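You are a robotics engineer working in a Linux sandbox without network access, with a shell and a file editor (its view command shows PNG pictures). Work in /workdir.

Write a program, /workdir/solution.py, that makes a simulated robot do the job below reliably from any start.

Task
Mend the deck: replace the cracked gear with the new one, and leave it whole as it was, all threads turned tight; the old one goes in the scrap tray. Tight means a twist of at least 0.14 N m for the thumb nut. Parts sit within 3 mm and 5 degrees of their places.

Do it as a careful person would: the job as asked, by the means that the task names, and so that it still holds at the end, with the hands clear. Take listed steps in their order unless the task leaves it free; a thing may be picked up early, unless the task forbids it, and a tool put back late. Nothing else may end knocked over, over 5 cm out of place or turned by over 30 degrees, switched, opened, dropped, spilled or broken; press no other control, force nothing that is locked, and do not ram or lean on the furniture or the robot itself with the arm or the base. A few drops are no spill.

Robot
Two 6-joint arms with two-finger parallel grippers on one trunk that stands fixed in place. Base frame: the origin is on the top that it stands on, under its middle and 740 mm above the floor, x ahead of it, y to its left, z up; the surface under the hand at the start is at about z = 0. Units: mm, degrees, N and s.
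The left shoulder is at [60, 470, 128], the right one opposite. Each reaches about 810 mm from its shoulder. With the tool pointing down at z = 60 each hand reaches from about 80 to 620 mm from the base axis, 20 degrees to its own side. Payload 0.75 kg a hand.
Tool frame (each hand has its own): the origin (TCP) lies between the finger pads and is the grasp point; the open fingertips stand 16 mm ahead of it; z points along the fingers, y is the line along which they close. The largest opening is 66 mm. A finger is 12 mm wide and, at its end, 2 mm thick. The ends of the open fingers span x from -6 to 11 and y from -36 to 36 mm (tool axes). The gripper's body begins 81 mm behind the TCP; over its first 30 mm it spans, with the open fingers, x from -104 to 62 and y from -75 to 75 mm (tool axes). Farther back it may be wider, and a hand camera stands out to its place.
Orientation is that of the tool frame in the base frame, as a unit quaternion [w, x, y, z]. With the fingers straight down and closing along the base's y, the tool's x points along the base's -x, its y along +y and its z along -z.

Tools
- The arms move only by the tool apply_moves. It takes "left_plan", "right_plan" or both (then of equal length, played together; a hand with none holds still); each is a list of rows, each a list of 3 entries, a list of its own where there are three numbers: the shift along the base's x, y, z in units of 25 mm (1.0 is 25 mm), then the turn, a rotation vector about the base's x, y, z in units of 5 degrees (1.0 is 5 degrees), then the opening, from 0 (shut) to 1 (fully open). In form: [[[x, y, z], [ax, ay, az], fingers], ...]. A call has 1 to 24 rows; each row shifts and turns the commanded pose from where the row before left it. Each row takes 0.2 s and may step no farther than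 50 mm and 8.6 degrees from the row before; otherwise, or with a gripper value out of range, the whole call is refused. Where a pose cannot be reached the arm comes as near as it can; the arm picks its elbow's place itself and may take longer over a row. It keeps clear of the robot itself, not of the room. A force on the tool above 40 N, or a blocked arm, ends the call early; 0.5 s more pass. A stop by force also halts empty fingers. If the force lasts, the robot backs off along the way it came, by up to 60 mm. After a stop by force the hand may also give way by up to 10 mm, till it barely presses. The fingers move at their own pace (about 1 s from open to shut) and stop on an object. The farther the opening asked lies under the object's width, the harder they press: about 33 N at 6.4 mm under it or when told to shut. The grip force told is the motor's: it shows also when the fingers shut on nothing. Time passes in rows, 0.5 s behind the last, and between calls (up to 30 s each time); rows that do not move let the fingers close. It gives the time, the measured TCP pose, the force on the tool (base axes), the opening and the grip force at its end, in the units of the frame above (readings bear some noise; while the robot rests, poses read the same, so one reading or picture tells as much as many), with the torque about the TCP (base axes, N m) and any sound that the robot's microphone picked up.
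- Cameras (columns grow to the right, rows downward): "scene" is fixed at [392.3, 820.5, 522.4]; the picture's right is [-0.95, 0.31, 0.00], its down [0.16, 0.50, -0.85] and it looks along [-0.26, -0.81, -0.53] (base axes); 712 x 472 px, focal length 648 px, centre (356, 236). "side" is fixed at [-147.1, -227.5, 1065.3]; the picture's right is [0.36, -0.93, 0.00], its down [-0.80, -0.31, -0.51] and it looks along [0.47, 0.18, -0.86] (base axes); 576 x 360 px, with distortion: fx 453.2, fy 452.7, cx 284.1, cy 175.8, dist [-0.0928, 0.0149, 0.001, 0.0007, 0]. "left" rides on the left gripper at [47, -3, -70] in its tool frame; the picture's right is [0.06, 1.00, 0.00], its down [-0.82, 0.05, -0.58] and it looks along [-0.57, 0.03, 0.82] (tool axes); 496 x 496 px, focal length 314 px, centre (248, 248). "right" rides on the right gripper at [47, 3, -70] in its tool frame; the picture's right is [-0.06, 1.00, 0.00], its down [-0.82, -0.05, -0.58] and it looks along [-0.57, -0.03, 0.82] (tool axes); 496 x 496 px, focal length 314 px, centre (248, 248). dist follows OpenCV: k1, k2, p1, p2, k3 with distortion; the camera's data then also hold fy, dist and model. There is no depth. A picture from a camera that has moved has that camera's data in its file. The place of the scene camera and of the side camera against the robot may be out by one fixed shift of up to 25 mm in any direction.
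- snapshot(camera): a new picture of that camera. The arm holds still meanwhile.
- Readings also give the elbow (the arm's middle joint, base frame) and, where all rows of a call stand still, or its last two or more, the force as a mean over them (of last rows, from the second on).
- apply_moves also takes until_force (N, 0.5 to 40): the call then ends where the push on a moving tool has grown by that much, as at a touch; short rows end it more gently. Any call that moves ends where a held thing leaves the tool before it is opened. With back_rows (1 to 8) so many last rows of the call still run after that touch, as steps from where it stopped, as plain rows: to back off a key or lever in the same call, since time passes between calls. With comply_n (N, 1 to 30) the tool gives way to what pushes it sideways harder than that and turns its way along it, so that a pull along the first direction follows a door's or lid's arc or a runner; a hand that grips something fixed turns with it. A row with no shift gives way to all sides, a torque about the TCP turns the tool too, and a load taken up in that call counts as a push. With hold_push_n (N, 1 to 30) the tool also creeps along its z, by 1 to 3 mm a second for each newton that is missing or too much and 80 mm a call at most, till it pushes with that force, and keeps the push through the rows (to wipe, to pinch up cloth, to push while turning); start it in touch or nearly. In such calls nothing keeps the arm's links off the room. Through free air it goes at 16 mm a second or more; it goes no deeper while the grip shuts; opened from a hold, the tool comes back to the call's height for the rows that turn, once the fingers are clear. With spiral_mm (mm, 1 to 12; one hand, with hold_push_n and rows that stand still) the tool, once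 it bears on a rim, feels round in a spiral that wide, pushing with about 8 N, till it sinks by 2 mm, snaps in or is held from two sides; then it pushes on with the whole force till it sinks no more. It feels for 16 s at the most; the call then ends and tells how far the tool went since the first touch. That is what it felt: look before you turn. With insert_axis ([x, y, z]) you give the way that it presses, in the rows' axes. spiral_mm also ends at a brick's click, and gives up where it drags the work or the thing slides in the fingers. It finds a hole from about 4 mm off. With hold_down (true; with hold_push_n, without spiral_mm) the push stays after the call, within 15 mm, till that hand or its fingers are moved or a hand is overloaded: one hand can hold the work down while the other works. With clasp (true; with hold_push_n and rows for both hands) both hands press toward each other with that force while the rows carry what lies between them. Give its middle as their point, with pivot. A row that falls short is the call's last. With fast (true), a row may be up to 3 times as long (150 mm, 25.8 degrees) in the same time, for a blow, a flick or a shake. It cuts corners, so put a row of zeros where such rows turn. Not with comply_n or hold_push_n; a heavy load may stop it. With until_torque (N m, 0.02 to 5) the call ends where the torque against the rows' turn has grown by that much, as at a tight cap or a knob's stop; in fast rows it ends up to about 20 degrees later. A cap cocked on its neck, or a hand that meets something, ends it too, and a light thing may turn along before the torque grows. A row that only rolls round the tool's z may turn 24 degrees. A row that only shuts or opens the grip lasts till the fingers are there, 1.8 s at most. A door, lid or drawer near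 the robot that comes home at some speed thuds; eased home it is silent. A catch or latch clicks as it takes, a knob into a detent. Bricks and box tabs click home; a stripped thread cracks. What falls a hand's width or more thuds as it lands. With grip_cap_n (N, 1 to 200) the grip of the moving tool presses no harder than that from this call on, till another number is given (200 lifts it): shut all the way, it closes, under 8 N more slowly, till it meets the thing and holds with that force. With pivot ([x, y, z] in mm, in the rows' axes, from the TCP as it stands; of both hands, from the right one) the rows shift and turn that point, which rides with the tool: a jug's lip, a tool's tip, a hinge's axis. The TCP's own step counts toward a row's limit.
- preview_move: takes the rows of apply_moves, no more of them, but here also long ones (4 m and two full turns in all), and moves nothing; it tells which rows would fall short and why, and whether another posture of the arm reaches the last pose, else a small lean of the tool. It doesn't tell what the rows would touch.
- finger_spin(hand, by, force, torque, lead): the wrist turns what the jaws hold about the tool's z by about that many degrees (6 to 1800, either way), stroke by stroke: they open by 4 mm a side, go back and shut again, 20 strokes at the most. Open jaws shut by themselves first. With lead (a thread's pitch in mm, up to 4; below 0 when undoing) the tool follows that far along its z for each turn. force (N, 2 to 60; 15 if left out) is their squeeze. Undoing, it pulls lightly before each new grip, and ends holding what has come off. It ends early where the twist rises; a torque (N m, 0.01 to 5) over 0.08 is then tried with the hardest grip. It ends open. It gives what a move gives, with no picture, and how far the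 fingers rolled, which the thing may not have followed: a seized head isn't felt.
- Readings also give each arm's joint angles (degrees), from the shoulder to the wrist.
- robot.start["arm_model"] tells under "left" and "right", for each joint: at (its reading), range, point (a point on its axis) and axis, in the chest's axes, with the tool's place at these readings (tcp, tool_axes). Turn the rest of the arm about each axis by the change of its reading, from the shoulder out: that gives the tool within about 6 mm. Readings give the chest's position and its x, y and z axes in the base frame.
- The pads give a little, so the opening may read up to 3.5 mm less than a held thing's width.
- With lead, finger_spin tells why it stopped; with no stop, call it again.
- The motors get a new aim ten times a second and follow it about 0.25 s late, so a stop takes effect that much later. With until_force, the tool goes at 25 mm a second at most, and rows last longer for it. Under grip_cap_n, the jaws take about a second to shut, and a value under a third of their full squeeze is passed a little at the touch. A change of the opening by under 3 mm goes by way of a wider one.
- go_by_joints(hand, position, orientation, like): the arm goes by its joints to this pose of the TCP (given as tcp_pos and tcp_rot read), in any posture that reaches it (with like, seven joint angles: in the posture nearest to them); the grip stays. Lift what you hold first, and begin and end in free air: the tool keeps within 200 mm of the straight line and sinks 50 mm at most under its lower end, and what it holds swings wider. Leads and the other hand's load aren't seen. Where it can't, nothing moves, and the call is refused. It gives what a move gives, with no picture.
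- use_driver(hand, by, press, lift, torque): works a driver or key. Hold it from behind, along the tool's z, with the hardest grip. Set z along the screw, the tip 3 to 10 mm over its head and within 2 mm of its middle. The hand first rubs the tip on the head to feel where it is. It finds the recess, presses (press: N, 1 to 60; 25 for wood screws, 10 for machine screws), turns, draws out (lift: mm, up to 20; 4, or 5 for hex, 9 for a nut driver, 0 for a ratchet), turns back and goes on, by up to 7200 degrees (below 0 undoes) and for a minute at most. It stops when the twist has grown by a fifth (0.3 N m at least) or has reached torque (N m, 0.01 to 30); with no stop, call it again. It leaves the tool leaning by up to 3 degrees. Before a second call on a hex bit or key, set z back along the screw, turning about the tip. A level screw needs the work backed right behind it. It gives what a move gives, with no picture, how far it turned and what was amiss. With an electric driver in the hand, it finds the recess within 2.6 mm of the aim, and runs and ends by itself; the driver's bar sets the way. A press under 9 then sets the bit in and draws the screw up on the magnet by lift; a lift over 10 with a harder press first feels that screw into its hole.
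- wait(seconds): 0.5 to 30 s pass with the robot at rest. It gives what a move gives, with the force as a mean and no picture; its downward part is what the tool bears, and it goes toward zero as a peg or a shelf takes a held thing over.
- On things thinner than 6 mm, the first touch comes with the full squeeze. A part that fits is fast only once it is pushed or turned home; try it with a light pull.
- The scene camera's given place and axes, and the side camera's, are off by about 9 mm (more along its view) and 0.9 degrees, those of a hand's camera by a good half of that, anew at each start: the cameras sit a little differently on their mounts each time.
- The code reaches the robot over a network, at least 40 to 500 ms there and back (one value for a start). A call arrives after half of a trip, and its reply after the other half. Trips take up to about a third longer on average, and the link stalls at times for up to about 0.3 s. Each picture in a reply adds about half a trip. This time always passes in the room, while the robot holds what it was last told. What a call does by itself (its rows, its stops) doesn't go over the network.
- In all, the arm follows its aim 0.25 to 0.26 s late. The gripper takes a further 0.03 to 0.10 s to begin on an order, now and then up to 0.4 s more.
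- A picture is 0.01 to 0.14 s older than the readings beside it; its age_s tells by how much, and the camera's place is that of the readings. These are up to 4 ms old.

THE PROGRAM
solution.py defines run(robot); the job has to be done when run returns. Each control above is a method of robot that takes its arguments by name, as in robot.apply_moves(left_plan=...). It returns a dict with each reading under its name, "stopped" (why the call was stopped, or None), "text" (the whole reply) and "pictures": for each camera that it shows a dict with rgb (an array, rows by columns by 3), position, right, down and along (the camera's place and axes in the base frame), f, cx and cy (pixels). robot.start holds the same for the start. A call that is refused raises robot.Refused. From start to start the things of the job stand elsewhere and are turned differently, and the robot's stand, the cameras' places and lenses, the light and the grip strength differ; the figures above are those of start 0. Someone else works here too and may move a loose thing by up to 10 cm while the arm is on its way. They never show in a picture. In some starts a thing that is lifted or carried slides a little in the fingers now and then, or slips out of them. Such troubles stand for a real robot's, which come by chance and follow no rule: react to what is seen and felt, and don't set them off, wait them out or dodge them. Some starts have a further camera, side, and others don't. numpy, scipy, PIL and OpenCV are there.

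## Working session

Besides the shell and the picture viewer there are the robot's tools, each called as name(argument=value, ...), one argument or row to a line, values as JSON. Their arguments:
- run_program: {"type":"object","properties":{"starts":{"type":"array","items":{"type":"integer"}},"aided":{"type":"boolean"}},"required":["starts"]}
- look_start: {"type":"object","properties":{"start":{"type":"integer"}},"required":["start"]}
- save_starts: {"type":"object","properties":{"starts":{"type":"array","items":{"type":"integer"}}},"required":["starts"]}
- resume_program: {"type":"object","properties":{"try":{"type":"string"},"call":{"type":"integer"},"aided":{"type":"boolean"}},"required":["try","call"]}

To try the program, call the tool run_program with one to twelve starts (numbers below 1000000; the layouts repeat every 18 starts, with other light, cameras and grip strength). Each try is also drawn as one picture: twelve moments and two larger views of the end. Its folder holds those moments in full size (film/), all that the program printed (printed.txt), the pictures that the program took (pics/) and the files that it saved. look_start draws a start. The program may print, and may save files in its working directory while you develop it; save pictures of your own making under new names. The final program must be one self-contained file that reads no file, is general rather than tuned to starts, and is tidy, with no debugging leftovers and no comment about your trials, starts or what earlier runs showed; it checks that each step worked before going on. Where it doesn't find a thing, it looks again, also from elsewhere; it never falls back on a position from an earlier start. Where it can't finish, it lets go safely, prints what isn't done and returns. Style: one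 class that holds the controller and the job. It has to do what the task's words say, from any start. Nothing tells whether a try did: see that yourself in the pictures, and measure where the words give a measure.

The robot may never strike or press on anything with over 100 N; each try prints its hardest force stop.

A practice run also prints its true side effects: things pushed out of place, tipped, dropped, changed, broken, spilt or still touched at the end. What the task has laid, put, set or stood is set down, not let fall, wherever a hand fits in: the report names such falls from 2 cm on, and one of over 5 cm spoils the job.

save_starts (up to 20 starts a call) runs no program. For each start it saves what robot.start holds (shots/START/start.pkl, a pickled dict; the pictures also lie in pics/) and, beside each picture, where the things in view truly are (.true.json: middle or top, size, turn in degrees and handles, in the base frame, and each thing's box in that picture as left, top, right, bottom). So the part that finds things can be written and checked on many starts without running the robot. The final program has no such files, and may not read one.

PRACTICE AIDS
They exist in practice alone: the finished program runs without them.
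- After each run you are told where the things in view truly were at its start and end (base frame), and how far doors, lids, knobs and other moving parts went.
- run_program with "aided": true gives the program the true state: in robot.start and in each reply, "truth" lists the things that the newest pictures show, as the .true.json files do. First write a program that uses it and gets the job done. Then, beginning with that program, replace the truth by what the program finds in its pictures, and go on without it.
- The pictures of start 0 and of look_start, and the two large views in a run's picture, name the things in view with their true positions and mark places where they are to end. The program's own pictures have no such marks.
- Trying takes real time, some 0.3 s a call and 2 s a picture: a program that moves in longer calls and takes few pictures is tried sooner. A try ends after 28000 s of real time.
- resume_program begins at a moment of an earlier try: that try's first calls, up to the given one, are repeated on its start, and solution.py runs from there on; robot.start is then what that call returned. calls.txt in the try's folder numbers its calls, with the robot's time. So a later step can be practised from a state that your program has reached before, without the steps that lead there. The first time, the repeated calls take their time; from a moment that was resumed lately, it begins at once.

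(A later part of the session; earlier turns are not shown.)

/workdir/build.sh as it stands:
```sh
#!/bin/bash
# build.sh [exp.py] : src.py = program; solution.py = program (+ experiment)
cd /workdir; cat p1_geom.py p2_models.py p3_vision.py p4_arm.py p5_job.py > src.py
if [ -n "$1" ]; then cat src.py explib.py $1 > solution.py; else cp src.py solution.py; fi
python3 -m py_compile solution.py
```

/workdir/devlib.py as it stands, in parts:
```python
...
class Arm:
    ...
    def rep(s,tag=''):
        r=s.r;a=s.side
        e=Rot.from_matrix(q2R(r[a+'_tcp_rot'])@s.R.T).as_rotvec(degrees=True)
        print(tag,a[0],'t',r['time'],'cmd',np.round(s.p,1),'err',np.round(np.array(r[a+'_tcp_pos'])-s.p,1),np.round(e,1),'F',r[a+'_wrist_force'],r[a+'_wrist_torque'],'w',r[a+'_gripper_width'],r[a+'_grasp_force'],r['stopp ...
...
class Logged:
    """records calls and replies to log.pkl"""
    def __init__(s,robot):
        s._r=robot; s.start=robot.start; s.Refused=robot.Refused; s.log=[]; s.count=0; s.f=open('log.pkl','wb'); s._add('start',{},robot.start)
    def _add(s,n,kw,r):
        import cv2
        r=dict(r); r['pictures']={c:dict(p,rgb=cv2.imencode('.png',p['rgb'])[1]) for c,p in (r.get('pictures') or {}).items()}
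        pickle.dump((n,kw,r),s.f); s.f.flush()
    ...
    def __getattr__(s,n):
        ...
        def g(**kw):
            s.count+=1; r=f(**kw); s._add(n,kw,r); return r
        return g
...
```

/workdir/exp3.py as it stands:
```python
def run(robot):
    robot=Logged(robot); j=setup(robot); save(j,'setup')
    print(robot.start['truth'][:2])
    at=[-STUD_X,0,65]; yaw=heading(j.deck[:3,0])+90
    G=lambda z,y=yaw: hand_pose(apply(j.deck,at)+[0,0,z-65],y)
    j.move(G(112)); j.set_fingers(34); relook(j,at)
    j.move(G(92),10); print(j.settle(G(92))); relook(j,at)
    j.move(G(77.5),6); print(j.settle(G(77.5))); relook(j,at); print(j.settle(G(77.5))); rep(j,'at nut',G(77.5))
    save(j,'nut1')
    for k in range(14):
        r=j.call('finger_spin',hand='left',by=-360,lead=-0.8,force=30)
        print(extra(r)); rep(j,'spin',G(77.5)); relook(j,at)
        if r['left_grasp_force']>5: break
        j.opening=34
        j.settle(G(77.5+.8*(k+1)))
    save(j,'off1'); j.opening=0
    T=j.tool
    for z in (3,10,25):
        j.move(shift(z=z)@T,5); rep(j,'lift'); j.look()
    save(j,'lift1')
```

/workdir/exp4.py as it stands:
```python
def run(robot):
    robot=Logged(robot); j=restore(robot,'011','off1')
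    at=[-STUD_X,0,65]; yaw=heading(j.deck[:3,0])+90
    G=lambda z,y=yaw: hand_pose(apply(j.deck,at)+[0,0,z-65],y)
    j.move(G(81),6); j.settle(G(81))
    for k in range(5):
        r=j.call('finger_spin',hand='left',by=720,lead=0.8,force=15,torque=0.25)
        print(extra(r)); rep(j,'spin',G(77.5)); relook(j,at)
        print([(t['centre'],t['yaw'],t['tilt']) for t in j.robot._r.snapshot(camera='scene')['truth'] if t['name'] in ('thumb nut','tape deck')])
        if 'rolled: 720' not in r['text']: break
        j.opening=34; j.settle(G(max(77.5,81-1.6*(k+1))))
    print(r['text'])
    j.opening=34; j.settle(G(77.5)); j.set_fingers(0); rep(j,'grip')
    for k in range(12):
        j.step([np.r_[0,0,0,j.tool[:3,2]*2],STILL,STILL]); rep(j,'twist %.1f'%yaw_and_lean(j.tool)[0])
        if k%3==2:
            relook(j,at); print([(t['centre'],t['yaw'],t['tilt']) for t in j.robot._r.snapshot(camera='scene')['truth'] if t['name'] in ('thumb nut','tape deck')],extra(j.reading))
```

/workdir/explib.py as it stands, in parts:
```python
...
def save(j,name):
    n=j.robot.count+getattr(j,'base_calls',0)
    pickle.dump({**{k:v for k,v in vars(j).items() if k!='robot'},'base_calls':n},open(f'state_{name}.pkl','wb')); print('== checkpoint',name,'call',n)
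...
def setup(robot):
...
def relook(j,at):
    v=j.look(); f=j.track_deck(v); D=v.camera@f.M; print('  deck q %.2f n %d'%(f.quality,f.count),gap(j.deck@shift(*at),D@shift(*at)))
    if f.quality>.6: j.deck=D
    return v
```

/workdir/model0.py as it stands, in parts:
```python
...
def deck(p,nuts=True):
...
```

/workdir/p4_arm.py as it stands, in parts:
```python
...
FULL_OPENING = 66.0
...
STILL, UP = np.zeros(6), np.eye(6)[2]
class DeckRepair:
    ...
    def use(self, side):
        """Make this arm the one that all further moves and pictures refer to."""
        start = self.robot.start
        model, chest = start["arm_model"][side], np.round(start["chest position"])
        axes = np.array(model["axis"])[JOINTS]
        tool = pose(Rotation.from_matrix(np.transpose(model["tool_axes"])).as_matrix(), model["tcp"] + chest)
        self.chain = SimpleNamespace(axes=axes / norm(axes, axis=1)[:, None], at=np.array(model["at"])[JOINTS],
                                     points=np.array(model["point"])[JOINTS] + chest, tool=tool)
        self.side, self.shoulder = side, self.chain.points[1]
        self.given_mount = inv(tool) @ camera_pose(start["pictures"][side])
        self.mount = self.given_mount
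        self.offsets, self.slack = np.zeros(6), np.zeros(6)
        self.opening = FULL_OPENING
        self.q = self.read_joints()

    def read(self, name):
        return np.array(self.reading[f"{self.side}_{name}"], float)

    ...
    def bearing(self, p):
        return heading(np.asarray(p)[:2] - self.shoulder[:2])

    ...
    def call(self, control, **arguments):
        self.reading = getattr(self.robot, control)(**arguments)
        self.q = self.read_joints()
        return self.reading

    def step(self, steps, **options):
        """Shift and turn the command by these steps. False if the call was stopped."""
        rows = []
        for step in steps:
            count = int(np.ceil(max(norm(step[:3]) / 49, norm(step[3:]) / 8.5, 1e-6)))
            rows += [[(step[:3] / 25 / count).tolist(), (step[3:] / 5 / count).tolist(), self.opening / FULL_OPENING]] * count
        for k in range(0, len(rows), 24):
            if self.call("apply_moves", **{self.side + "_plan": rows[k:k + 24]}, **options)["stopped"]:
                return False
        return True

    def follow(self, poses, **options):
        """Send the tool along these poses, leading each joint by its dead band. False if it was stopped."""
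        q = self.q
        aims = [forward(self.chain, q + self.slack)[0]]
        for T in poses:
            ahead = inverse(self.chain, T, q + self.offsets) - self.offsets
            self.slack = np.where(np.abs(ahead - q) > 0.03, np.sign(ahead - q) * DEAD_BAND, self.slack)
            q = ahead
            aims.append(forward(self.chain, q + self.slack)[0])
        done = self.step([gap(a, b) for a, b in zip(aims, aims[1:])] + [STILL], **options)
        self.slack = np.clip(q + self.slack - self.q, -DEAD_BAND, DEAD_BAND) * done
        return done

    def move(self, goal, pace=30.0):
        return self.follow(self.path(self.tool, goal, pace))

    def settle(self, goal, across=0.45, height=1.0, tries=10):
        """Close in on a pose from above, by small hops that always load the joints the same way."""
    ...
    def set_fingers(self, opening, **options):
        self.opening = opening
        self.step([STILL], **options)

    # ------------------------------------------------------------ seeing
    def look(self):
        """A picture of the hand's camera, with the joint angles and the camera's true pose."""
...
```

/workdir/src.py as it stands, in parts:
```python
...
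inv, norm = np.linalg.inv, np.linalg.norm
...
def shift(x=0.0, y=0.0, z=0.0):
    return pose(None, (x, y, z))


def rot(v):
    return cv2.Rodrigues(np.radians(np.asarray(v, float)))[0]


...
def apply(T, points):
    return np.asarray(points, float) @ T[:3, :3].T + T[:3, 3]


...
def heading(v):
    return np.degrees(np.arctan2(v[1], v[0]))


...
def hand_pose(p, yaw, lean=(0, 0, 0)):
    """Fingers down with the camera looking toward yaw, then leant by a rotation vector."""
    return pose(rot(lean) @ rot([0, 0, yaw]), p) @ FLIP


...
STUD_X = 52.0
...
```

```bash
cd /workdir; cat runs/012*/printed.txt | cut -c1-400
```

```text
['fingers rolled: 720.0', 'strokes: 5']
spin t755 tool [227.27 165.88  78.06] [   0.79    0.65    0.65    0.22    0.33 -178.88] F [0.3, -0.7, 0.6] [0.06, 0.02, -0.02] w 31.3 0.0 None
  deck q 0.74 n 83 [-0.86 -0.9  -0.02  0.   -0.19 -0.11]
[([260.0, 117.0, 34.0], -83.0, 0), ([240.0, 167.0, 68.0], -73.0, 0), ([253.0, 64.0, 65.0], -83.0, 0)]
['fingers rolled: 720.0', 'strokes: 5']
spin t812 tool [228.76 166.62  75.64] [   3.14    2.28   -1.75    0.31    0.71 -179.58] F [-1.5, 0.1, 0.3] [0.04, -0.02, -0.01] w 31.3 0.1 None
  deck q 0.85 n 91 [-0.5   0.3   1.13 -0.33 -0.81  0.15]
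[([260.0, 118.0, 34.0], -83.0, 0), ([240.0, 167.0, 67.0], -72.0, 0), ([253.0, 64.0, 65.0], -83.0, 0)]
['fingers rolled: 720.0', 'strokes: 5']
spin t878 tool [226.66 165.61  76.47] [   1.54    0.98   -2.05    0.1    -0.05 -178.99] F [-0.7, 0.5, 0.0] [0.09, 0.0, -0.01] w 31.3 0.0 None
  deck q 0.96 n 106 [ 0.54  0.37 -0.83  0.1   0.85 -0.2 ]
[([260.0, 118.0, 34.0], -83.0, 0), ([240.0, 168.0, 65.0], -72.0, 0), ([253.0, 64.0, 65.0], -83.0, 0)]
['fingers rolled: 176.0', 'strokes: 3', 'stopped: the twist at the wrist rose to the torque asked for']
spin t913 tool [231.4  168.27  78.65] [   5.74    3.26    0.96    0.53    1.42 -130.1 ] F [0.9, -1.0, -0.1] [0.01, 0.0, -0.01] w 31.4 0.1 the twist at the wrist rose to the torque asked for
  deck q 0.91 n 175 [ 0.57 -4.53 -0.3   0.12  0.02  0.97]
[([261.0, 114.0, 34.0], -82.0, 0), ([240.0, 163.0, 65.0], -111.0, 0), ([255.0, 60.0, 65.0], -82.0, 0)]
time: 912.6
left_tcp_pos: [241.2, 159.3, 80.2]
left_tcp_rot: [0.022, 0.874, 0.485, 0.015]
left_wrist_force: [0.9, -1.0, -0.1]
left_mean force: [0.35, -0.64, 0.66]
left_wrist_torque: [0.01, 0.0, -0.01]
left_gripper_width: 31.4
left_grasp_force: 0.1
left_joint angles: [60.7, 5.2, 0.0, 113.0, -2.0, 59.3, -60.3]
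left_elbow: [102.1, 394.9, 421.0]
right_tcp_pos: [267.8, -441.7, 307.5]
right_tcp_rot: [0.001, 0.003, 1.0, 0.011]
right_wrist_force: [-0.1, 0.5, 0.5]
right_mean force: [-0.09, -0.11, 0.01]
right_wrist_torque: [0.02, 0.0, -0.01]
right_gripper_width: 66.0
right_grasp_force: 0.1
right_joint angles: [6.6, -26.2, 0.0, 100.0, 1.3, 106.0, 7.1]
right_elbow: [-19.0, -479.1, 423.0]
chest position: [-0.1, 0.1, 128.2]
chest axes: [[1.0, 0.0, 0.0], [0.0, 1.0, 0.0], [0.0, 0.0, 1.0]]
fingers rolled: 176.0
strokes: 3
stopped: the twist at the wrist rose to the torque asked for
grip t938 tool [226.58 161.15  76.31]  F [1.8, -0.8, 4.3] [0.32, 0.12, -0.01] w 18.6 32.8 None
twist 6.2 t940 tool [226.48 161.18  76.33]  F [0.1, -1.4, 4.8] [0.23, 0.03, 0.15] w 18.6 33.1 None
twist 4.3 t941 tool [226.41 161.18  76.36]  F [0.1, 0.5, -0.5] [-0.07, -0.11, 0.15] w 18.8 33.2 None
twist 2.6 t943 tool [226.38 161.2   76.34]  F [0.6, -0.3, 1.1] [0.08, 0.07, 0.25] w 18.8 33.4 None
  deck q 0.87 n 97 [ 0.45  0.79 -0.19  0.02  0.03  0.04]
[([261.0, 114.0, 34.0], -82.0, 0), ([240.0, 163.0, 65.0], -112.0, 0), ([255.0, 60.0, 65.0], -82.0, 0)] ["left joints allow a turn about the tool's z of: [240.0, -110.0]"]
twist 0.6 t946 tool [226.55 161.16  76.26]  F [0.2, -2.5, -0.4] [0.13, 0.07, 0.23] w 18.8 33.2 None
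twist -1.4 t948 tool [226.52 161.17  76.24]  F [0.2, -2.0, -0.3] [0.12, 0.04, 0.21] w 18.8 32.9 None
twist -3.8 t949 tool [226.76 161.29  76.24]  F [0.0, -0.9, 4.1] [0.25, 0.07, 0.17] w 18.9 33.2 None
  deck q 0.85 n 85 [-0.09 -0.15  0.18  0.06 -0.01 -0.04]
[([261.0, 114.0, 34.0], -82.0, 0), ([240.0, 163.0, 65.0], -114.0, 0), ([255.0, 60.0, 65.0], -82.0, 0)] ["left joints allow a turn about the tool's z of: [230.0, -110.0]"]
twist -5.4 t952 tool [226.78 161.26  76.29]  F [1.6, -0.9, 2.9] [0.12, 0.1, 0.22] w 18.9 33.3 None
twist -7.6 t954 tool [226.8  161.45  75.93]  F [1.0, -0.7, 3.9] [0.08, 0.05, 0.19] w 18.9 33.1 None
twist -9.4 t955 tool [226.88 161.46  75.87]  F [1.5, -1.5, 1.9] [0.24, 0.07, 0.27] w 18.8 33.4 None
  deck q 0.88 n 92 [ 0.14 -0.26 -0.05 -0.03 -0.03 -0.05]
[([261.0, 114.0, 34.0], -82.0, 0), ([240.0, 163.0, 65.0], -116.0, 0), ([255.0, 60.0, 65.0], -82.0, 0)] ["left joints allow a turn about the tool's z of: [220.0, -120.0]"]
twist -11.4 t958 tool [227.03 161.54  75.74]  F [0.9, -0.7, 3.4] [0.3, 0.05, 0.15] w 18.8 32.9 None
twist -13.9 t960 tool [227.15 161.47  75.79]  F [1.0, -0.5, 5.1] [0.22, 0.06, 0.18] w 18.8 32.8 None
twist -15.8 t962 tool [227.09 161.44  75.81]  F [1.5, -1.5, 3.4] [0.32, -0.01, 0.16] w 18.9 33.0 None
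  deck q 0.87 n 111 [-0.13  0.25  0.13  0.01  0.02 -0.02]
[([261.0, 114.0, 34.0], -82.0, 0), ([240.0, 163.0, 65.0], -117.0, 0), ([255.0, 60.0, 65.0], -82.0, 0)] ["left joints allow a turn about the tool's z of: [220.0, -130.0]"]
```

```bash
cd /workdir; for r in 011 012; do ls -l --time-style=full-iso runs/$r*/ | awk '{print $7,$9}'; ls -l --time-style=full-iso runs/$r*/pics | awk '{print $7,$9}' | grep png | sed -n '1p;5p;12p;13p;14p;15p;$p'; done; ls -l --time-style=full-iso exp3.py exp4.py
```

```text
 
00:00:00.000000000 calls.txt
00:32:10.753337183 film
00:00:00.000000000 film.png
00:31:35.653338759 log.pkl
00:31:35.628132682 pics
00:31:35.664369633 printed.txt
00:18:21.134675276 solution.py
00:31:35.664369633 state_lift1.pkl
00:19:00.404392953 state_nut1.pkl
00:31:24.028274947 state_off1.pkl
00:18:50.245872128 state_setup.pkl
00:00:00.000000000 000_left.png
00:00:00.000000000 004_left.png
00:00:00.000000000 023_left.png
00:00:00.000000000 027_left.png
00:00:00.000000000 030_left.png
00:00:00.000000000 034_left.png
00:00:00.000000000 171_left.png
 
00:00:00.000000000 calls.txt
00:54:30.389277022 film
00:00:00.000000000 film.png
00:53:40.385279267 log.pkl
00:53:43.100866529 pics
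00:53:43.125279144 printed.txt
00:37:18.138831232 solution.py
00:00:00.000000000 180_left.png
00:00:00.000000000 203_left.png
00:00:00.000000000 234_scene.png
00:00:00.000000000 238_left.png
00:00:00.000000000 239_scene.png
00:00:00.000000000 243_left.png
00:00:00.000000000 244_scene.png
-rw-r--r-- 1 agent agent  866 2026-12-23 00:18:02.013375299 +0000 exp3.py
-rw-r--r-- 1 agent agent 1058 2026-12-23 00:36:54.661324433 +0000 exp4.py
```

```bash
cd /workdir && for d in runs/008* runs/010* runs/005*; do echo $d $(stat -c %y $d/solution.py | cut -c12-19) $(stat -c %y $d/log.pkl | cut -c12-19) $(stat -c %y $d/film | cut -c12-19) $(tail -1 $d/calls.txt); done
```

```text
runs/008_start4 00:02:19 00:06:14 00:06:27 199 360.5 s apply_moves
runs/010_start4 00:14:17 00:16:27 00:16:35 101 187.6 s apply_moves
runs/010_start7 00:14:18 00:16:17 00:16:24 101 160.9 s apply_moves
runs/005_start12 23:14:21 23:16:47 23:16:56 170 150.0 s snapshot
runs/005_start4 23:14:21 23:17:26 23:17:37 170 215.1 s snapshot
```

```bash
cd /workdir && python3 - <<'EOF'
s=open('p4_arm.py').read()
a=s.index("    def step(self"); b=s.index("    def follow(self")
s=s[:a]+'''    def rows(self, step, longest=8.5):
        """The rows that shift and turn the command by this step."""
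        count = int(np.ceil(max(norm(step[:3]) / 49, norm(step[3:]) / longest, 1e-6)))
        self.roll_axis = rot(step[3:]) @ self.roll_axis
        return [[(step[:3] / 25 / count).tolist(), (step[3:] / 5 / count).tolist(), self.opening / FULL_OPENING]] * count

    def roll_rows(self, angle, longest=23.5):
        """The rows that turn the wrist alone; positive is anticlockwise as seen from above."""
        return self.rows(np.r_[0, 0, 0, -self.roll_axis * angle], longest)

    def finger_rows(self, opening):
        self.opening = opening
        return self.rows(STILL)

    def play(self, rows, **options):
        """False if a call was stopped."""
        for k in range(0, len(rows), 24):
            if self.call("apply_moves", **{self.side + "_plan": rows[k:k + 24]}, **options)["stopped"]:
                return False
        return True

    def step(self, steps, **options):
        return self.play([row for step in steps for row in self.rows(step)], **options)

'''+s[b:]
s=s.replace('''        self.opening = opening
        self.step([STILL], **options)
''','''        self.play(self.finger_rows(opening), **options)
''')
s=s.replace("        self.opening = FULL_OPENING\n","        self.opening, self.roll_axis = FULL_OPENING, -UP[:3]\n")
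open('p4_arm.py','w').write(s)
EOF
cat > exp5.py <<'EOF'
def tr(j,*names):
    print('   truth',[(t['name'],t['centre'],t['yaw'],t['tilt']) for t in j.robot.last_truth if t['name'] in names])
def over(j,goal,z=125):
    T=j.tool
    if T[2,3]<z-8: j.move(shift(z=z-T[2,3])@T,15)
    j.move(shift(z=z-goal[2,3])@goal)
def put(j,goal):
    over(j,goal); j.look(); j.move(shift(z=8)@goal,20); rep(j,'above',goal); j.look()
    for k in range(7):
        j.step([-2*UP]); rep(j,'lower',goal)
    j.look(); j.set_fingers(j.read('gripper_width')+12); rep(j,'open',goal); j.look(); j.move(shift(z=30)@j.tool,10); j.look()
def run(robot):
    robot=Logged(robot); j=setup(robot); save(j,'setup')
    for n,sx in enumerate((-1,1)):
        at=[sx*STUD_X,0,65]; mid=j.bearing(apply(j.deck,at)); S=(200,300)[n]
        G=lambda z,y=mid-S/2: hand_pose(apply(j.deck,at)+[0,0,z-65],y)
        over(j,G(77),110); j.set_fingers(28); relook(j,at)
        j.move(G(76.8),10); print(j.settle(G(76.8))); relook(j,at); print(j.settle(G(76.8))); rep(j,'at nut',G(77))
        j.play(j.roll_rows(S/2)); rep(j,'free roll',G(77,mid)); j.play(j.roll_rows(S/2)); rep(j,'free roll',G(77,mid+S/2)); j.play(j.roll_rows(-S)); rep(j,'free roll',G(77))
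        for k in range(int(np.ceil(6.6*360/S))):
            j.play(j.finger_rows(0)+j.roll_rows(S)+j.rows(STILL)+j.finger_rows(27)+j.roll_rows(-S)); rep(j,'stroke',G(77))
            if k%4==3: relook(j,at); tr(j,'thumb nut'); j.settle(G(77),.7)
        j.move(G(81.6,mid),10); relook(j,at); j.settle(G(81.6,mid)); j.set_fingers(0); T=j.tool
        for z in (6,25):
            j.move(shift(z=z)@T,5); rep(j,'lift'); relook(j,at); tr(j,'thumb nut','tape deck')
        put(j,hand_pose([230+50*n,270,17.8],-50)); tr(j,'thumb nut'); save(j,f'nut{n}')
    at=[0,0,55]; yaw=heading(j.deck[:3,0]); G=lambda z: hand_pose(apply(j.deck,at)+[0,0,z-55],heading(j.deck[:3,0]))
    over(j,G(67),105); j.set_fingers(30); relook(j,at); j.move(G(67.3),10); j.settle(G(67.3)); relook(j,at); j.settle(G(67.3)); j.set_fingers(0); rep(j,'bridge',G(67.3)); relook(j,at); T=j.tool
    save(j,'bridgegrip')
    for z in (6,14,24,45):
        j.move(shift(z=z)@T,3); rep(j,'lift',T); relook(j,at); tr(j,'gear bridge','tape deck')
    put(j,hand_pose([330,340,17.3],-40)); tr(j,'gear bridge'); save(j,'bridge')
    G=lambda z,y=0: hand_pose(apply(j.deck,at)+[0,0,z-55],heading(j.deck[:3,0])+90+y)
    over(j,G(67),110); j.set_fingers(26); relook(j,at); j.move(G(80,-90),10); relook(j,at); j.move(G(80),10); relook(j,at)
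    j.move(G(55.5),10); j.settle(G(55.5)); relook(j,at); j.settle(G(55.5)); j.set_fingers(0); rep(j,'gear',G(55.5)); relook(j,at); T=j.tool
    save(j,'geargrip')
    for z in (6,14,24,45):
        j.move(shift(z=z)@T,3); rep(j,'lift',T); relook(j,at); tr(j,'cracked gear','tape deck')
    save(j,'gearout')
EOF
python3 - <<'EOF'
s=open('/workdir/devlib.py').read()
s=s.replace("s.count+=1; r=f(**kw); s._add(n,kw,r); return r","s.count+=1; r=f(**kw); s._add(n,kw,r); s.last_truth=r.get('truth') or s.last_truth; return r").replace("s.count=0;","s.count=0; s.last_truth=[];")
open('/workdir/devlib.py','w').write(s)
EOF
./build.sh exp5.py
```

```text
(no output)
```

run_program(
  starts=[4],
  aided=true,
)

```text
start 4: the program ran to its end; ended at 526 s after 251 calls; force stops 3, the hardest at 43 N; side effects: td reel1 is still touched; picture: runs/013_start4/film.png
truly, at the start (base frame, mm): tape deck middle [262.0, 115.0, 34.0], turned -84.0 degrees; reel hub middle [276.0, 138.0, 41.0], turned -84.0 degrees; reel hub middle [281.0, 96.0, 41.0], turned -84.0 degrees; gear middle [380.0, -28.0, 8.0], turned -33.0 degrees; gear bridge middle [249.0, 113.0, 55.0], turned -84.0 degrees; thumb nut middle [243.0, 165.0, 65.0], turned -84.0 degrees; thumb nut middle [254.0, 62.0, 65.0], turned -84.0 degrees; cracked gear middle [249.0, 113.0, 41.0], turned -84.0 degrees; scrap tray top [251.0, -90.0, 4.0], turned -57.0 degrees; scrap tray middle [251.0, -90.0, 10.0], turned -57.0 degrees; leaflet middle [544.0, 139.0, 133.0], turned -91.0 degrees; top frame middle [296.0, -315.0, 13.0], turned -92.0 degrees
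truly, at the end (base frame, mm): tape deck middle [236.0, 136.0, 34.0], turned -93.0 degrees; reel hub middle [254.0, 156.0, 41.0], turned -93.0 degrees; reel hub middle [252.0, 113.0, 86.0], turned -97.0 degrees; gear middle [380.0, -28.0, 8.0], turned -33.0 degrees; gear bridge middle [222.0, 136.0, 55.0], turned -92.0 degrees; thumb nut middle [243.0, 273.0, 6.0], turned 153.0 degrees; thumb nut middle [220.0, 84.0, 65.0], turned -91.0 degrees; cracked gear middle [223.0, 136.0, 41.0], turned -93.0 degrees; scrap tray top [251.0, -90.0, 4.0], turned -57.0 degrees; scrap tray middle [251.0, -90.0, 10.0], turned -57.0 degrees; leaflet middle [544.0, 139.0, 133.0], turned -91.0 degrees; switch board middle [296.0, -435.0, 6.0], turned -87.0 degrees; keypad case middle [296.0, -560.0, 13.0], turned -90.0 degrees; top frame middle [296.0, -315.0, 13.0], turned -92.0 degrees; leaflet middle [565.0, -455.0, 133.0], turned -90.0 degrees
21.53] [-2.85  1.36  4.23 -0.01 -0.61  0.1 ] F [1.1, -0.8, 0.9] [0.01, 0.08, 0.0] w 0.0 22.7 None
lower t445 tool [327.45 341.18  19.56] [-2.55  1.18  2.26 -0.   -0.62  0.15] F [0.2, -0.2, 1.5] [0.0, 0.08, 0.02] w 0.0 22.5 None
lower t446 tool [327.86 341.    17.69] [-2.14  1.    0.39 -0.01 -0.63  0.16] F [-0.3, -1.1, 1.9] [-0.01, 0.05, 0.06] w 0.0 23.1 None
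lower t447 tool [327.66 341.29  15.29] [-2.34  1.29 -2.01  0.03 -0.56  0.17] F [-2.0, 0.2, 4.8] [0.02, 0.09, 0.03] w 0.0 22.8 None
lower t448 tool [327.68 341.21  15.17] [-2.32  1.21 -2.13  0.01 -0.6   0.17] F [-2.6, 1.3, 15.4] [0.11, 0.28, 0.0] w 0.0 22.6 None
open t450 tool [331.01 345.43  15.38] [ 1.01  5.43 -1.92 -0.21 -0.89  0.51] F [2.7, 3.4, 6.3] [0.13, 0.07, -0.03] w 11.4 0.0 None
   truth [('gear bridge', [227.0, 134.0, 55.0], -93.0, 0)]
== checkpoint bridge call 211
  deck q 0.04 n 8 [-0.67  2.63  1.95  1.33 -0.12  1.82]
  deck q 0.06 n 8 [ 5.48 -4.5   1.48  0.4  -2.2   2.  ]
  deck q 0.05 n 6 [-0.66 -0.91  1.42  0.01  0.25 -0.28]
  deck q 0.09 n 8 [ 4.83  0.07 -1.44  0.48  0.23 -0.72]
gear t514 tool [230.96 111.59  55.09] [-1.83 -0.68 -0.29  0.04  0.17 -0.03] F [0.1, 0.9, 3.3] [-0.01, 0.03, 0.03] w 5.9 32.7 None
  deck q 0.09 n 6 [ 3.83 -0.28 -1.23  0.56  0.17 -1.87]
== checkpoint geargrip call 243
lift t516 tool [230.56 111.69  59.02] [-0.17  0.16  4.09 -0.03 -0.05  0.01] F [0.1, -1.1, -1.5] [-0.07, -0.04, 0.0] w 5.8 32.9 None
  deck q 0.07 n 5 [ 5.34  2.21  0.23  0.67  0.5  -0.03]
   truth [('tape deck', [236.0, 136.0, 34.0], -93.0, 0), ('cracked gear', [223.0, 136.0, 41.0], -93.0, 0)]
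lift t519 tool [230.39 111.94  69.17] [-0.34  0.41 14.24  0.09 -0.02  0.05] F [-0.7, 0.5, -2.5] [-0.04, -0.01, -0.01] w 5.8 32.8 None
  deck q 0.08 n 7 [ 6.37  0.9   1.16  0.92 -0.06  3.49]
   truth [('tape deck', [236.0, 136.0, 34.0], -93.0, 0), ('cracked gear', [223.0, 136.0, 41.0], -93.0, 0)]
lift t522 tool [230.67 111.83  78.87] [-0.07  0.3  23.94  0.06  0.    0.1 ] F [0.2, 0.3, -2.4] [-0.05, -0.04, -0.05] w 5.7 32.8 None
  deck q 0.07 n 7 [ 7.18 -1.25  2.76 -0.42 -0.24  5.41]
   truth [('tape deck', [236.0, 136.0, 34.0], -93.0, 0), ('cracked gear', [223.0, 136.0, 41.0], -93.0, 0)]
lift t526 tool [231.25 110.89  99.63] [ 0.52 -0.64 44.7   0.12  0.03  0.01] F [0.0, -0.2, -1.4] [-0.03, -0.04, -0.01] w 5.6 33.1 None
  deck q 0.07 n 9 [ 4.88  4.77  1.   -0.38  0.58 -1.51]
   truth [('tape deck', [236.0, 136.0, 34.0], -93.0, 0), ('cracked gear', [223.0, 136.0, 41.0], -93.0, 0)]
== checkpoint gearout call 251
```

```bash
cd /workdir; cat runs/013*/printed.txt | cut -c1-220
```

```text
mount 0.9852410268783569 [ 5.38 -1.18 -7.64 -0.27  0.01 -0.03]
off [ 0.    0.08  0.19  1.41  3.36 -2.03] deck [234.52 111.14] mount change [-0.28  0.48 -0.21  0.4   0.17  0.03] rms 0.6429501439773497
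== checkpoint setup call 15
  deck q 0.95 n 142 [-0.48 -0.28 -0.45 -0.22  0.19 -0.04]
True
  deck q 0.90 n 100 [-0.23 -0.05 -0.07  0.03 -0.01 -0.06]
True
at nut t48 tool [228.66 162.13  75.95] [ 0.19 -0.4  -0.52 -0.05 -0.06  0.13] F [0.3, -1.5, 0.8] [0.1, 0.0, -0.01] w 28.0 0.0 None
free roll t50 tool [228.44 162.38  74.98] [-0.02 -0.15 -1.49 -0.19  0.09 -0.61] F [-0.3, -2.0, 0.8] [0.01, -0.01, 0.02] w 28.0 0.1 None
free roll t52 tool [224.44 160.88  74.82] [-4.02 -1.66 -1.65 -0.23  0.21 -0.76] F [-0.9, 0.3, 0.5] [-0.06, -0.04, 0.03] w 28.0 0.0 None
free roll t54 tool [230.15 164.52  74.94] [ 1.69  1.99 -1.54  0.1  -0.07  0.35] F [0.7, -1.6, 0.6] [0.04, 0.01, -0.03] w 28.0 0.0 None
stroke t60 tool [228.61 163.41  74.7 ] [ 0.14  0.88 -1.78 -0.11  0.02  0.76] F [0.7, -1.1, 0.8] [-0.09, -0.02, 0.01] w 26.9 0.5 None
stroke t66 tool [228.48 163.62  75.05] [ 0.01  1.09 -1.42 -0.09  0.02  0.02] F [-0.9, 1.4, 0.0] [0.0, -0.01, 0.01] w 26.8 0.1 None
stroke t71 tool [231.35 165.24  74.72] [ 2.89  2.71 -1.76 -0.04 -0.15  0.96] F [1.9, 0.8, 2.2] [-0.01, -0.13, 0.0] w 26.9 0.0 None
stroke t77 tool [228.69 163.9   75.19] [ 0.22  1.37 -1.28 -0.02 -0.07  0.31] F [-1.0, 0.9, -0.2] [-0.04, -0.01, -0.02] w 26.9 0.1 None
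  deck q 0.85 n 92 [-1.34  0.2   0.49  0.34 -0.96  0.17]
   truth [('thumb nut', [243.0, 165.0, 67.0], -12.0, 0), ('thumb nut', [254.0, 62.0, 65.0], -84.0, 0)]
stroke t87 tool [226.04 163.26  77.1 ] [-1.08  0.52  0.14  0.07  0.21  0.35] F [0.0, -1.1, 0.7] [-0.03, 0.04, 0.0] w 26.6 0.0 None
stroke t93 tool [225.99 163.18  77.18] [-1.13  0.45  0.22  0.15  0.02  0.39] F [-1.4, -0.2, 0.4] [-0.01, 0.05, 0.03] w 26.9 0.1 None
stroke t98 tool [226.82 162.78  77.3 ] [-0.3   0.04  0.33 -0.08  0.02  0.22] F [-0.3, 0.1, 0.1] [0.05, 0.02, 0.0] w 26.8 0.1 None
stroke t104 tool [226.46 163.19  77.33] [-0.66  0.46  0.37 -0.06  0.01 -0.02] F [-0.3, 0.4, 1.0] [-0.08, -0.02, 0.01] w 26.8 0.0 None
  deck q 0.75 n 78 [-1.04  0.1   0.87  0.28 -0.98  0.18]
   truth [('thumb nut', [242.0, 166.0, 69.0], 63.0, 0), ('thumb nut', [254.0, 63.0, 65.0], -83.0, 0)]
stroke t110 tool [225.94 163.55  77.07] [-0.14  0.72 -0.76  0.14  0.09  0.  ] F [-0.4, -0.1, 0.5] [0.09, 0.01, -0.01] w 26.6 0.0 None
stroke t116 tool [225.76 162.83  77.27] [-0.32 -0.01 -0.56  0.08  0.1   0.25] F [0.0, -0.5, 0.7] [0.07, 0.03, 0.0] w 26.8 0.0 None
stroke t122 tool [225.62 162.91  77.14] [-0.46  0.07 -0.69  0.02  0.06  0.13] F [-0.8, -0.5, 0.0] [0.05, 0.05, 0.01] w 26.8 0.1 None
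stroke t128 tool [225.92 163.2   76.97] [-0.16  0.36 -0.87  0.04  0.11  0.35] F [1.0, 0.6, -0.4] [0.04, 0.07, 0.0] w 26.8 0.1 None
  deck q 0.60 n 62 [-0.55 -0.   -0.16  0.01 -0.12  0.15]
   truth [('thumb nut', [242.0, 166.0, 70.0], 141.0, 0), ('thumb nut', [254.0, 63.0, 65.0], -83.0, 0)]
  deck q 0.79 n 133 [ 2.02  1.1  -1.06 -0.47  1.8   0.1 ]
lift t146 tool [227.97 164.92  83.71]  F [-0.6, 0.7, -2.3] [-0.05, -0.04, -0.03] w 18.8 33.4 None
  deck q 0.79 n 118 [-0.21  0.29  0.06  0.03 -0.09  0.01]
   truth [('tape deck', [262.0, 116.0, 34.0], -83.0, 0), ('thumb nut', [241.0, 167.0, 72.0], 142.0, 1), ('thumb nut', [254.0, 63.0, 65.0], -83.0, 0)]
lift t149 tool [227.85 164.67 103.09]  F [-0.4, 0.2, -2.7] [-0.06, -0.08, 0.02] w 18.8 33.3 None
  deck q 0.83 n 150 [ 0.09 -0.1  -0.01  0.05 -0.08 -0.02]
   truth [('tape deck', [262.0, 116.0, 34.0], -83.0, 0), ('thumb nut', [241.0, 167.0, 92.0], 142.0, 1), ('thumb nut', [254.0, 63.0, 65.0], -83.0, 0)]
above t156 tool [229.78 270.93  32.62] [-0.22  0.93 14.82 -0.44 -0.37  0.17] F [0.2, 0.5, 1.3] [0.04, 0.06, 0.04] w 18.8 33.4 None
lower t158 tool [229.72 270.86  30.67] [-0.28  0.86 12.87 -0.42 -0.34  0.16] F [-0.3, -0.2, 1.1] [0.05, 0.07, 0.0] w 18.8 33.0 None
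lower t160 tool [230.03 270.43  28.49] [ 0.03  0.43 10.69 -0.43 -0.35  0.16] F [-0.1, -0.2, 1.5] [0.03, 0.09, -0.01] w 18.8 33.0 None
lower t161 tool [230.38 270.03  26.75] [ 0.38  0.03  8.95 -0.46 -0.38  0.16] F [0.1, -0.2, 0.9] [0.03, 0.05, -0.02] w 18.8 33.7 None
lower t162 tool [229.93 270.52  24.31] [-0.07  0.52  6.51 -0.42 -0.34  0.17] F [-0.2, -0.6, 1.5] [0.07, 0.04, -0.01] w 18.8 32.7 None
lower t163 tool [230.08 270.47  22.72] [ 0.08  0.47  4.92 -0.39 -0.31  0.18] F [0.9, 0.0, 1.8] [0.02, 0.06, 0.02] w 18.8 32.7 None
lower t164 tool [230.15 270.45  20.82] [ 0.15  0.45  3.02 -0.45 -0.38  0.18] F [-0.8, -0.4, 1.2] [0.03, 0.04, 0.01] w 18.8 33.1 None
lower t165 tool [229.77 270.94  18.42] [-0.23  0.94  0.62 -0.47 -0.38  0.2 ] F [1.0, -0.6, 1.7] [0.07, 0.05, -0.01] w 18.8 33.6 None
open t168 tool [229.94 270.7   17.25] [-0.06  0.7  -0.55 -0.54 -0.47  0.17] F [1.5, -0.3, 1.4] [0.06, 0.08, 0.01] w 30.8 0.1 None
   truth [('thumb nut', [243.0, 273.0, 6.0], 153.0, 0), ('thumb nut', [254.0, 63.0, 65.0], -83.0, 0)]
== checkpoint nut0 call 73
  deck q 0.95 n 174 [-0.39 -0.34  0.03 -0.06  0.32 -0.05]
False
  deck q 0.89 n 115 [-0.37  0.17 -0.03  0.12 -0.07  0.12]
True
at nut t209 tool [238.29  60.52  76.37] [-0.25 -0.06 -0.4   0.09  0.06  0.22] F [0.1, 0.0, 0.9] [0.04, -0.01, 0.02] w 27.8 0.1 None
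free roll t211 tool [240.3   61.8   74.58] [ 1.77  1.23 -2.19 -0.13  0.13 -0.15] F [0.1, -0.5, 0.3] [0.0, -0.02, -0.01] w 27.8 0.1 None
free roll t214 tool [256.46  72.88  74.35] [17.93 12.3  -2.42  1.13 -0.6   0.02] F [2.9, 8.1, 5.9] [-0.04, 0.02, -0.25] w 28.1 0.1 None
free roll t218 tool [239.64  61.94  75.45] [ 1.1   1.36 -1.32  0.02  0.07  0.55] F [-0.1, -0.3, 0.4] [-0.03, 0.01, 0.0] w 28.2 0.0 None
stroke t226 tool [239.55  62.54  74.46] [ 1.01  1.96 -2.31  0.19  0.1   0.64] F [-0.1, 0.6, 0.2] [-0.01, 0.01, 0.0] w 27.0 0.0 None
stroke t235 tool [239.05  63.06  73.61] [ 0.52  2.48 -3.16  0.36  0.11  0.7 ] F [1.4, 0.1, 0.9] [0.06, 0.04, 0.01] w 27.0 0.0 None
stroke t244 tool [239.03  62.59  73.38] [ 0.5   2.01 -3.39  0.18  0.1   0.6 ] F [0.3, 0.8, -0.3] [-0.05, 0.01, -0.02] w 27.0 0.1 None
stroke t253 tool [238.54  62.8   73.39] [ 0.01  2.22 -3.38  0.26  0.2   0.22] F [-0.4, 1.0, -0.1] [0.01, -0.03, -0.01] w 27.0 0.1 None
  deck q 0.04 n 4 [ 0.15  4.32 -0.87 -0.12 -0.34 -1.36]
   truth [('thumb nut', [243.0, 273.0, 6.0], 153.0, 0), ('thumb nut', [224.0, 83.0, 65.0], -91.0, 0)]
stroke t282 tool [237.82  61.39  76.39] [-0.72  0.82 -0.38  0.02  0.34  0.13] F [0.4, -0.7, -0.2] [0.03, 0.05, -0.02] w 27.0 0.1 None
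stroke t291 tool [237.62  62.29  76.62] [-0.91  1.72 -0.15  0.33  0.38  0.38] F [-0.7, 0.9, -0.2] [0.05, 0.03, 0.03] w 27.0 0.0 None
stroke t299 tool [237.55  60.9   76.76] [-0.98  0.33 -0.01 -0.03  0.31 -0.06] F [0.4, -1.1, -0.2] [-0.01, -0.03, -0.02] w 27.0 0.0 None
stroke t308 tool [238.35  61.79  76.67] [-0.18  1.21 -0.1   0.08  0.19  0.27] F [-0.8, 0.9, 0.5] [-0.04, -0.02, 0.05] w 27.0 0.0 None
  deck q 0.03 n 4 [ 0.2   2.86 -0.7  -0.05  0.03 -0.71]
   truth [('thumb nut', [243.0, 273.0, 6.0], 153.0, 0), ('thumb nut', [224.0, 83.0, 65.0], -91.0, 0)]
  deck q 0.04 n 3 [ 2.36 -1.46 -5.3  -0.22 -0.32 -0.79]
lift t342 tool [238.62  62.6   81.91]  F [-0.1, -0.4, -1.1] [-0.07, -0.01, -0.03] w 0.0 25.4 None
  deck q 0.07 n 5 [ 2.64 -1.76  3.31  0.18 -0.6   0.64]
   truth [('tape deck', [240.0, 134.0, 34.0], -93.0, 0), ('thumb nut', [243.0, 273.0, 6.0], 153.0, 0), ('thumb nut', [224.0, 83.0, 65.0], -91.0, 0)]
lift t345 tool [239.41  60.49 103.4 ]  F [0.4, 0.1, -3.0] [-0.04, -0.07, -0.04] w 0.0 25.9 None
  deck q 0.06 n 8 [ 3.46 -1.5  -8.79  0.27  0.73 -1.39]
   truth [('tape deck', [240.0, 134.0, 34.0], -93.0, 0), ('thumb nut', [243.0, 273.0, 6.0], 153.0, 0), ('thumb nut', [224.0, 83.0, 65.0], -91.0, 0)]
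above t354 tool [279.89 271.18  31.28] [-0.11  1.18 13.48 -0.63 -0.48 -0.16] F [1.0, -0.9, 0.6] [0.01, 0.08, 0.04] w 0.0 26.4 None
lower t355 tool [280.31 271.02  29.51] [ 0.31  1.02 11.71 -0.71 -0.56 -0.14] F [-0.1, -0.8, 1.4] [0.08, 0.06, 0.03] w 0.0 25.8 None
lower t357 tool [279.64 271.31  27.44] [-0.36  1.31  9.64 -0.69 -0.52 -0.15] F [0.8, -0.7, 1.1] [0.01, 0.05, 0.03] w 0.0 25.8 None
lower t358 tool [279.24 271.71  25.99] [-0.76  1.71  8.19 -0.69 -0.54 -0.19] F [0.7, 0.0, 0.6] [0.06, 0.05, 0.01] w 0.0 25.5 None
lower t359 tool [279.31 271.16  23.42] [-0.69  1.16  5.62 -0.64 -0.5  -0.07] F [0.8, 0.1, 1.4] [-0.01, 0.04, 0.02] w 0.0 25.3 None
lower t360 tool [278.96 271.31  21.6 ] [-1.04  1.31  3.8  -0.7  -0.55 -0.08] F [-0.1, 0.1, 1.9] [0.02, 0.05, 0.02] w 0.0 25.5 None
lower t361 tool [279.37 271.19  19.53] [-0.63  1.19  1.73 -0.59 -0.52 -0.12] F [0.2, 0.2, 2.0] [0.03, 0.06, 0.02] w 0.0 26.1 None
lower t362 tool [279.86 270.83  17.45] [-0.14  0.83 -0.35 -0.63 -0.57 -0.12] F [-0.1, -0.9, 1.5] [0.02, 0.06, 0.02] w 0.0 25.7 None
open t364 tool [279.11 271.41  16.72] [-0.89  1.41 -1.08 -0.62 -0.55 -0.12] F [0.6, -1.2, 1.0] [0.03, 0.08, 0.02] w 12.0 0.0 None
   truth [('thumb nut', [243.0, 273.0, 6.0], 153.0, 0), ('thumb nut', [224.0, 83.0, 65.0], -91.0, 0)]
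== checkpoint nut1 call 159
  deck q 0.08 n 14 [  3.27  -7.85 -24.1    0.68   0.9    2.08]
  deck q 0.08 n 12 [ 1.15 -1.5   2.56  0.19  0.37 -0.82]
bridge t420 tool [222.05 107.82  74.49] [-10.74  -4.45   7.3   -0.66   0.31  -0.94] F [-7.4, 6.2, 19.7] [0.36, 0.22, 0.06] w 0.0 22.5 None
  deck q 0.04 n 3 [-0.56  1.21 -0.32 -0.19 -0.19 -0.41]
== checkpoint bridgegrip call 187
lift t422 tool [233.26 110.98  75.96] [10.82  3.81  1.56  0.09 -0.47  1.2 ] F [-0.4, 0.6, 0.5] [0.08, 0.02, 0.03] w 0.0 23.6 None
  deck q 0.05 n 6 [ 1.95 -2.59  2.04 -0.58 -0.09 -1.57]
   truth [('tape deck', [241.0, 133.0, 34.0], -93.0, 0), ('gear bridge', [227.0, 134.0, 55.0], -93.0, 0)]
lift t425 tool [222.68 109.61  81.18] [ 0.24  2.44  6.78  0.99  0.07 -0.04] F [0.7, -0.3, -1.9] [-0.06, -0.01, -0.02] w 0.0 23.3 None
  deck q 0.07 n 7 [ 4.92 -0.61 -9.56 -0.07 -0.49 -1.17]
   truth [('tape deck', [241.0, 133.0, 34.0], -93.0, 0), ('gear bridge', [227.0, 134.0, 55.0], -93.0, 0)]
lift t429 tool [222.28 106.8  100.18] [-0.17 -0.37 25.79  0.02  0.14  0.12] F [-0.3, -2.5, 0.1] [0.06, 0.0, -0.07] w 0.0 22.8 None
  deck q 0.04 n 5 [ 1.83 -3.54 -1.25 -0.17 -0.02  0.04]
   truth [('tape deck', [241.0, 133.0, 34.0], -93.0, 0), ('gear bridge', [227.0, 134.0, 55.0], -93.0, 0)]
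lift t432 tool [222.36 106.78 118.21] [-0.08 -0.39 43.81  0.13  0.19  0.01] F [0.3, 0.4, -2.0] [-0.04, -0.03, -0.02] w 0.0 23.3 None
  deck q 0.04 n 6 [ 3.73 -3.13 -6.81 -0.18 -1.37  0.63]
   truth [('tape deck', [241.0, 133.0, 34.0], -93.0, 0), ('gear bridge', [227.0, 134.0, 55.0], -93.0, 0)]
above t439 tool [327.05 341.23  27.64] [-2.95  1.23 10.34 -0.04 -0.57  0.03] F [-0.5, -1.1, 2.2] [0.0, 0.06, 0.01] w 0.0 23.2 None
lower t441 tool [327.41 341.08  25.75] [-2.59  1.08  8.45 -0.06 -0.6   0.13] F [0.4, -0.1, 0.6] [-0.02, 0.04, 0.06] w 0.0 23.4 None
lower t442 tool [327.68 341.19  23.78] [-2.32  1.19  6.48  0.   -0.6   0.11] F [-0.5, 0.2, 1.0] [-0.05, 0.05, 0.02] w 0.0 23.0 None
lower t443 tool [327.15 341.36  21.53] [-2.85  1.36  4.23 -0.01 -0.61  0.1 ] F [1.1, -0.8, 0.9] [0.01, 0.08, 0.0] w 0.0 22.7 None
lower t445 tool [327.45 341.18  19.56] [-2.55  1.18  2.26 -0.   -0.62  0.15] F [0.2, -0.2, 1.5] [0.0, 0.08, 0.02] w 0.0 22.5 None
lower t446 tool [327.86 341.    17.69] [-2.14  1.    0.39 -0.01 -0.63  0.16] F [-0.3, -1.1, 1.9] [-0.01, 0.05, 0.06] w 0.0 23.1 None
lower t447 tool [327.66 341.29  15.29] [-2.34  1.29 -2.01  0.03 -0.56  0.17] F [-2.0, 0.2, 4.8] [0.02, 0.09, 0.03] w 0.0 22.8 None
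lower t448 tool [327.68 341.21  15.17] [-2.32  1.21 -2.13  0.01 -0.6   0.17] F [-2.6, 1.3, 15.4] [0.11, 0.28, 0.0] w 0.0 22.6 None
open t450 tool [331.01 345.43  15.38] [ 1.01  5.43 -1.92 -0.21 -0.89  0.51] F [2.7, 3.4, 6.3] [0.13, 0.07, -0.03] w 11.4 0.0 None
   truth [('gear bridge', [227.0, 134.0, 55.0], -93.0, 0)]
== checkpoint bridge call 211
  deck q 0.04 n 8 [-0.67  2.63  1.95  1.33 -0.12  1.82]
  deck q 0.06 n 8 [ 5.48 -4.5   1.48  0.4  -2.2   2.  ]
  deck q 0.05 n 6 [-0.66 -0.91  1.42  0.01  0.25 -0.28]
  deck q 0.09 n 8 [ 4.83  0.07 -1.44  0.48  0.23 -0.72]
gear t514 tool [230.96 111.59  55.09] [-1.83 -0.68 -0.29  0.04  0.17 -0.03] F [0.1, 0.9, 3.3] [-0.01, 0.03, 0.03] w 5.9 32.7 None
  deck q 0.09 n 6 [ 3.83 -0.28 -1.23  0.56  0.17 -1.87]
== checkpoint geargrip call 243
lift t516 tool [230.56 111.69  59.02] [-0.17  0.16  4.09 -0.03 -0.05  0.01] F [0.1, -1.1, -1.5] [-0.07, -0.04, 0.0] w 5.8 32.9 None
  deck q 0.07 n 5 [ 5.34  2.21  0.23  0.67  0.5  -0.03]
   truth [('tape deck', [236.0, 136.0, 34.0], -93.0, 0), ('cracked gear', [223.0, 136.0, 41.0], -93.0, 0)]
lift t519 tool [230.39 111.94  69.17] [-0.34  0.41 14.24  0.09 -0.02  0.05] F [-0.7, 0.5, -2.5] [-0.04, -0.01, -0.01] w 5.8 32.8 None
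  deck q 0.08 n 7 [ 6.37  0.9   1.16  0.92 -0.06  3.49]
   truth [('tape deck', [236.0, 136.0, 34.0], -93.0, 0), ('cracked gear', [223.0, 136.0, 41.0], -93.0, 0)]
lift t522 tool [230.67 111.83  78.87] [-0.07  0.3  23.94  0.06  0.    0.1 ] F [0.2, 0.3, -2.4] [-0.05, -0.04, -0.05] w 5.7 32.8 None
  deck q 0.07 n 7 [ 7.18 -1.25  2.76 -0.42 -0.24  5.41]
   truth [('tape deck', [236.0, 136.0, 34.0], -93.0, 0), ('cracked gear', [223.0, 136.0, 41.0], -93.0, 0)]
lift t526 tool [231.25 110.89  99.63] [ 0.52 -0.64 44.7   0.12  0.03  0.01] F [0.0, -0.2, -1.4] [-0.03, -0.04, -0.01] w 5.6 33.1 None
  deck q 0.07 n 9 [ 4.88  4.77  1.   -0.38  0.58 -1.51]
   truth [('tape deck', [236.0, 136.0, 34.0], -93.0, 0), ('cracked gear', [223.0, 136.0, 41.0], -93.0, 0)]
== checkpoint gearout call 251
```

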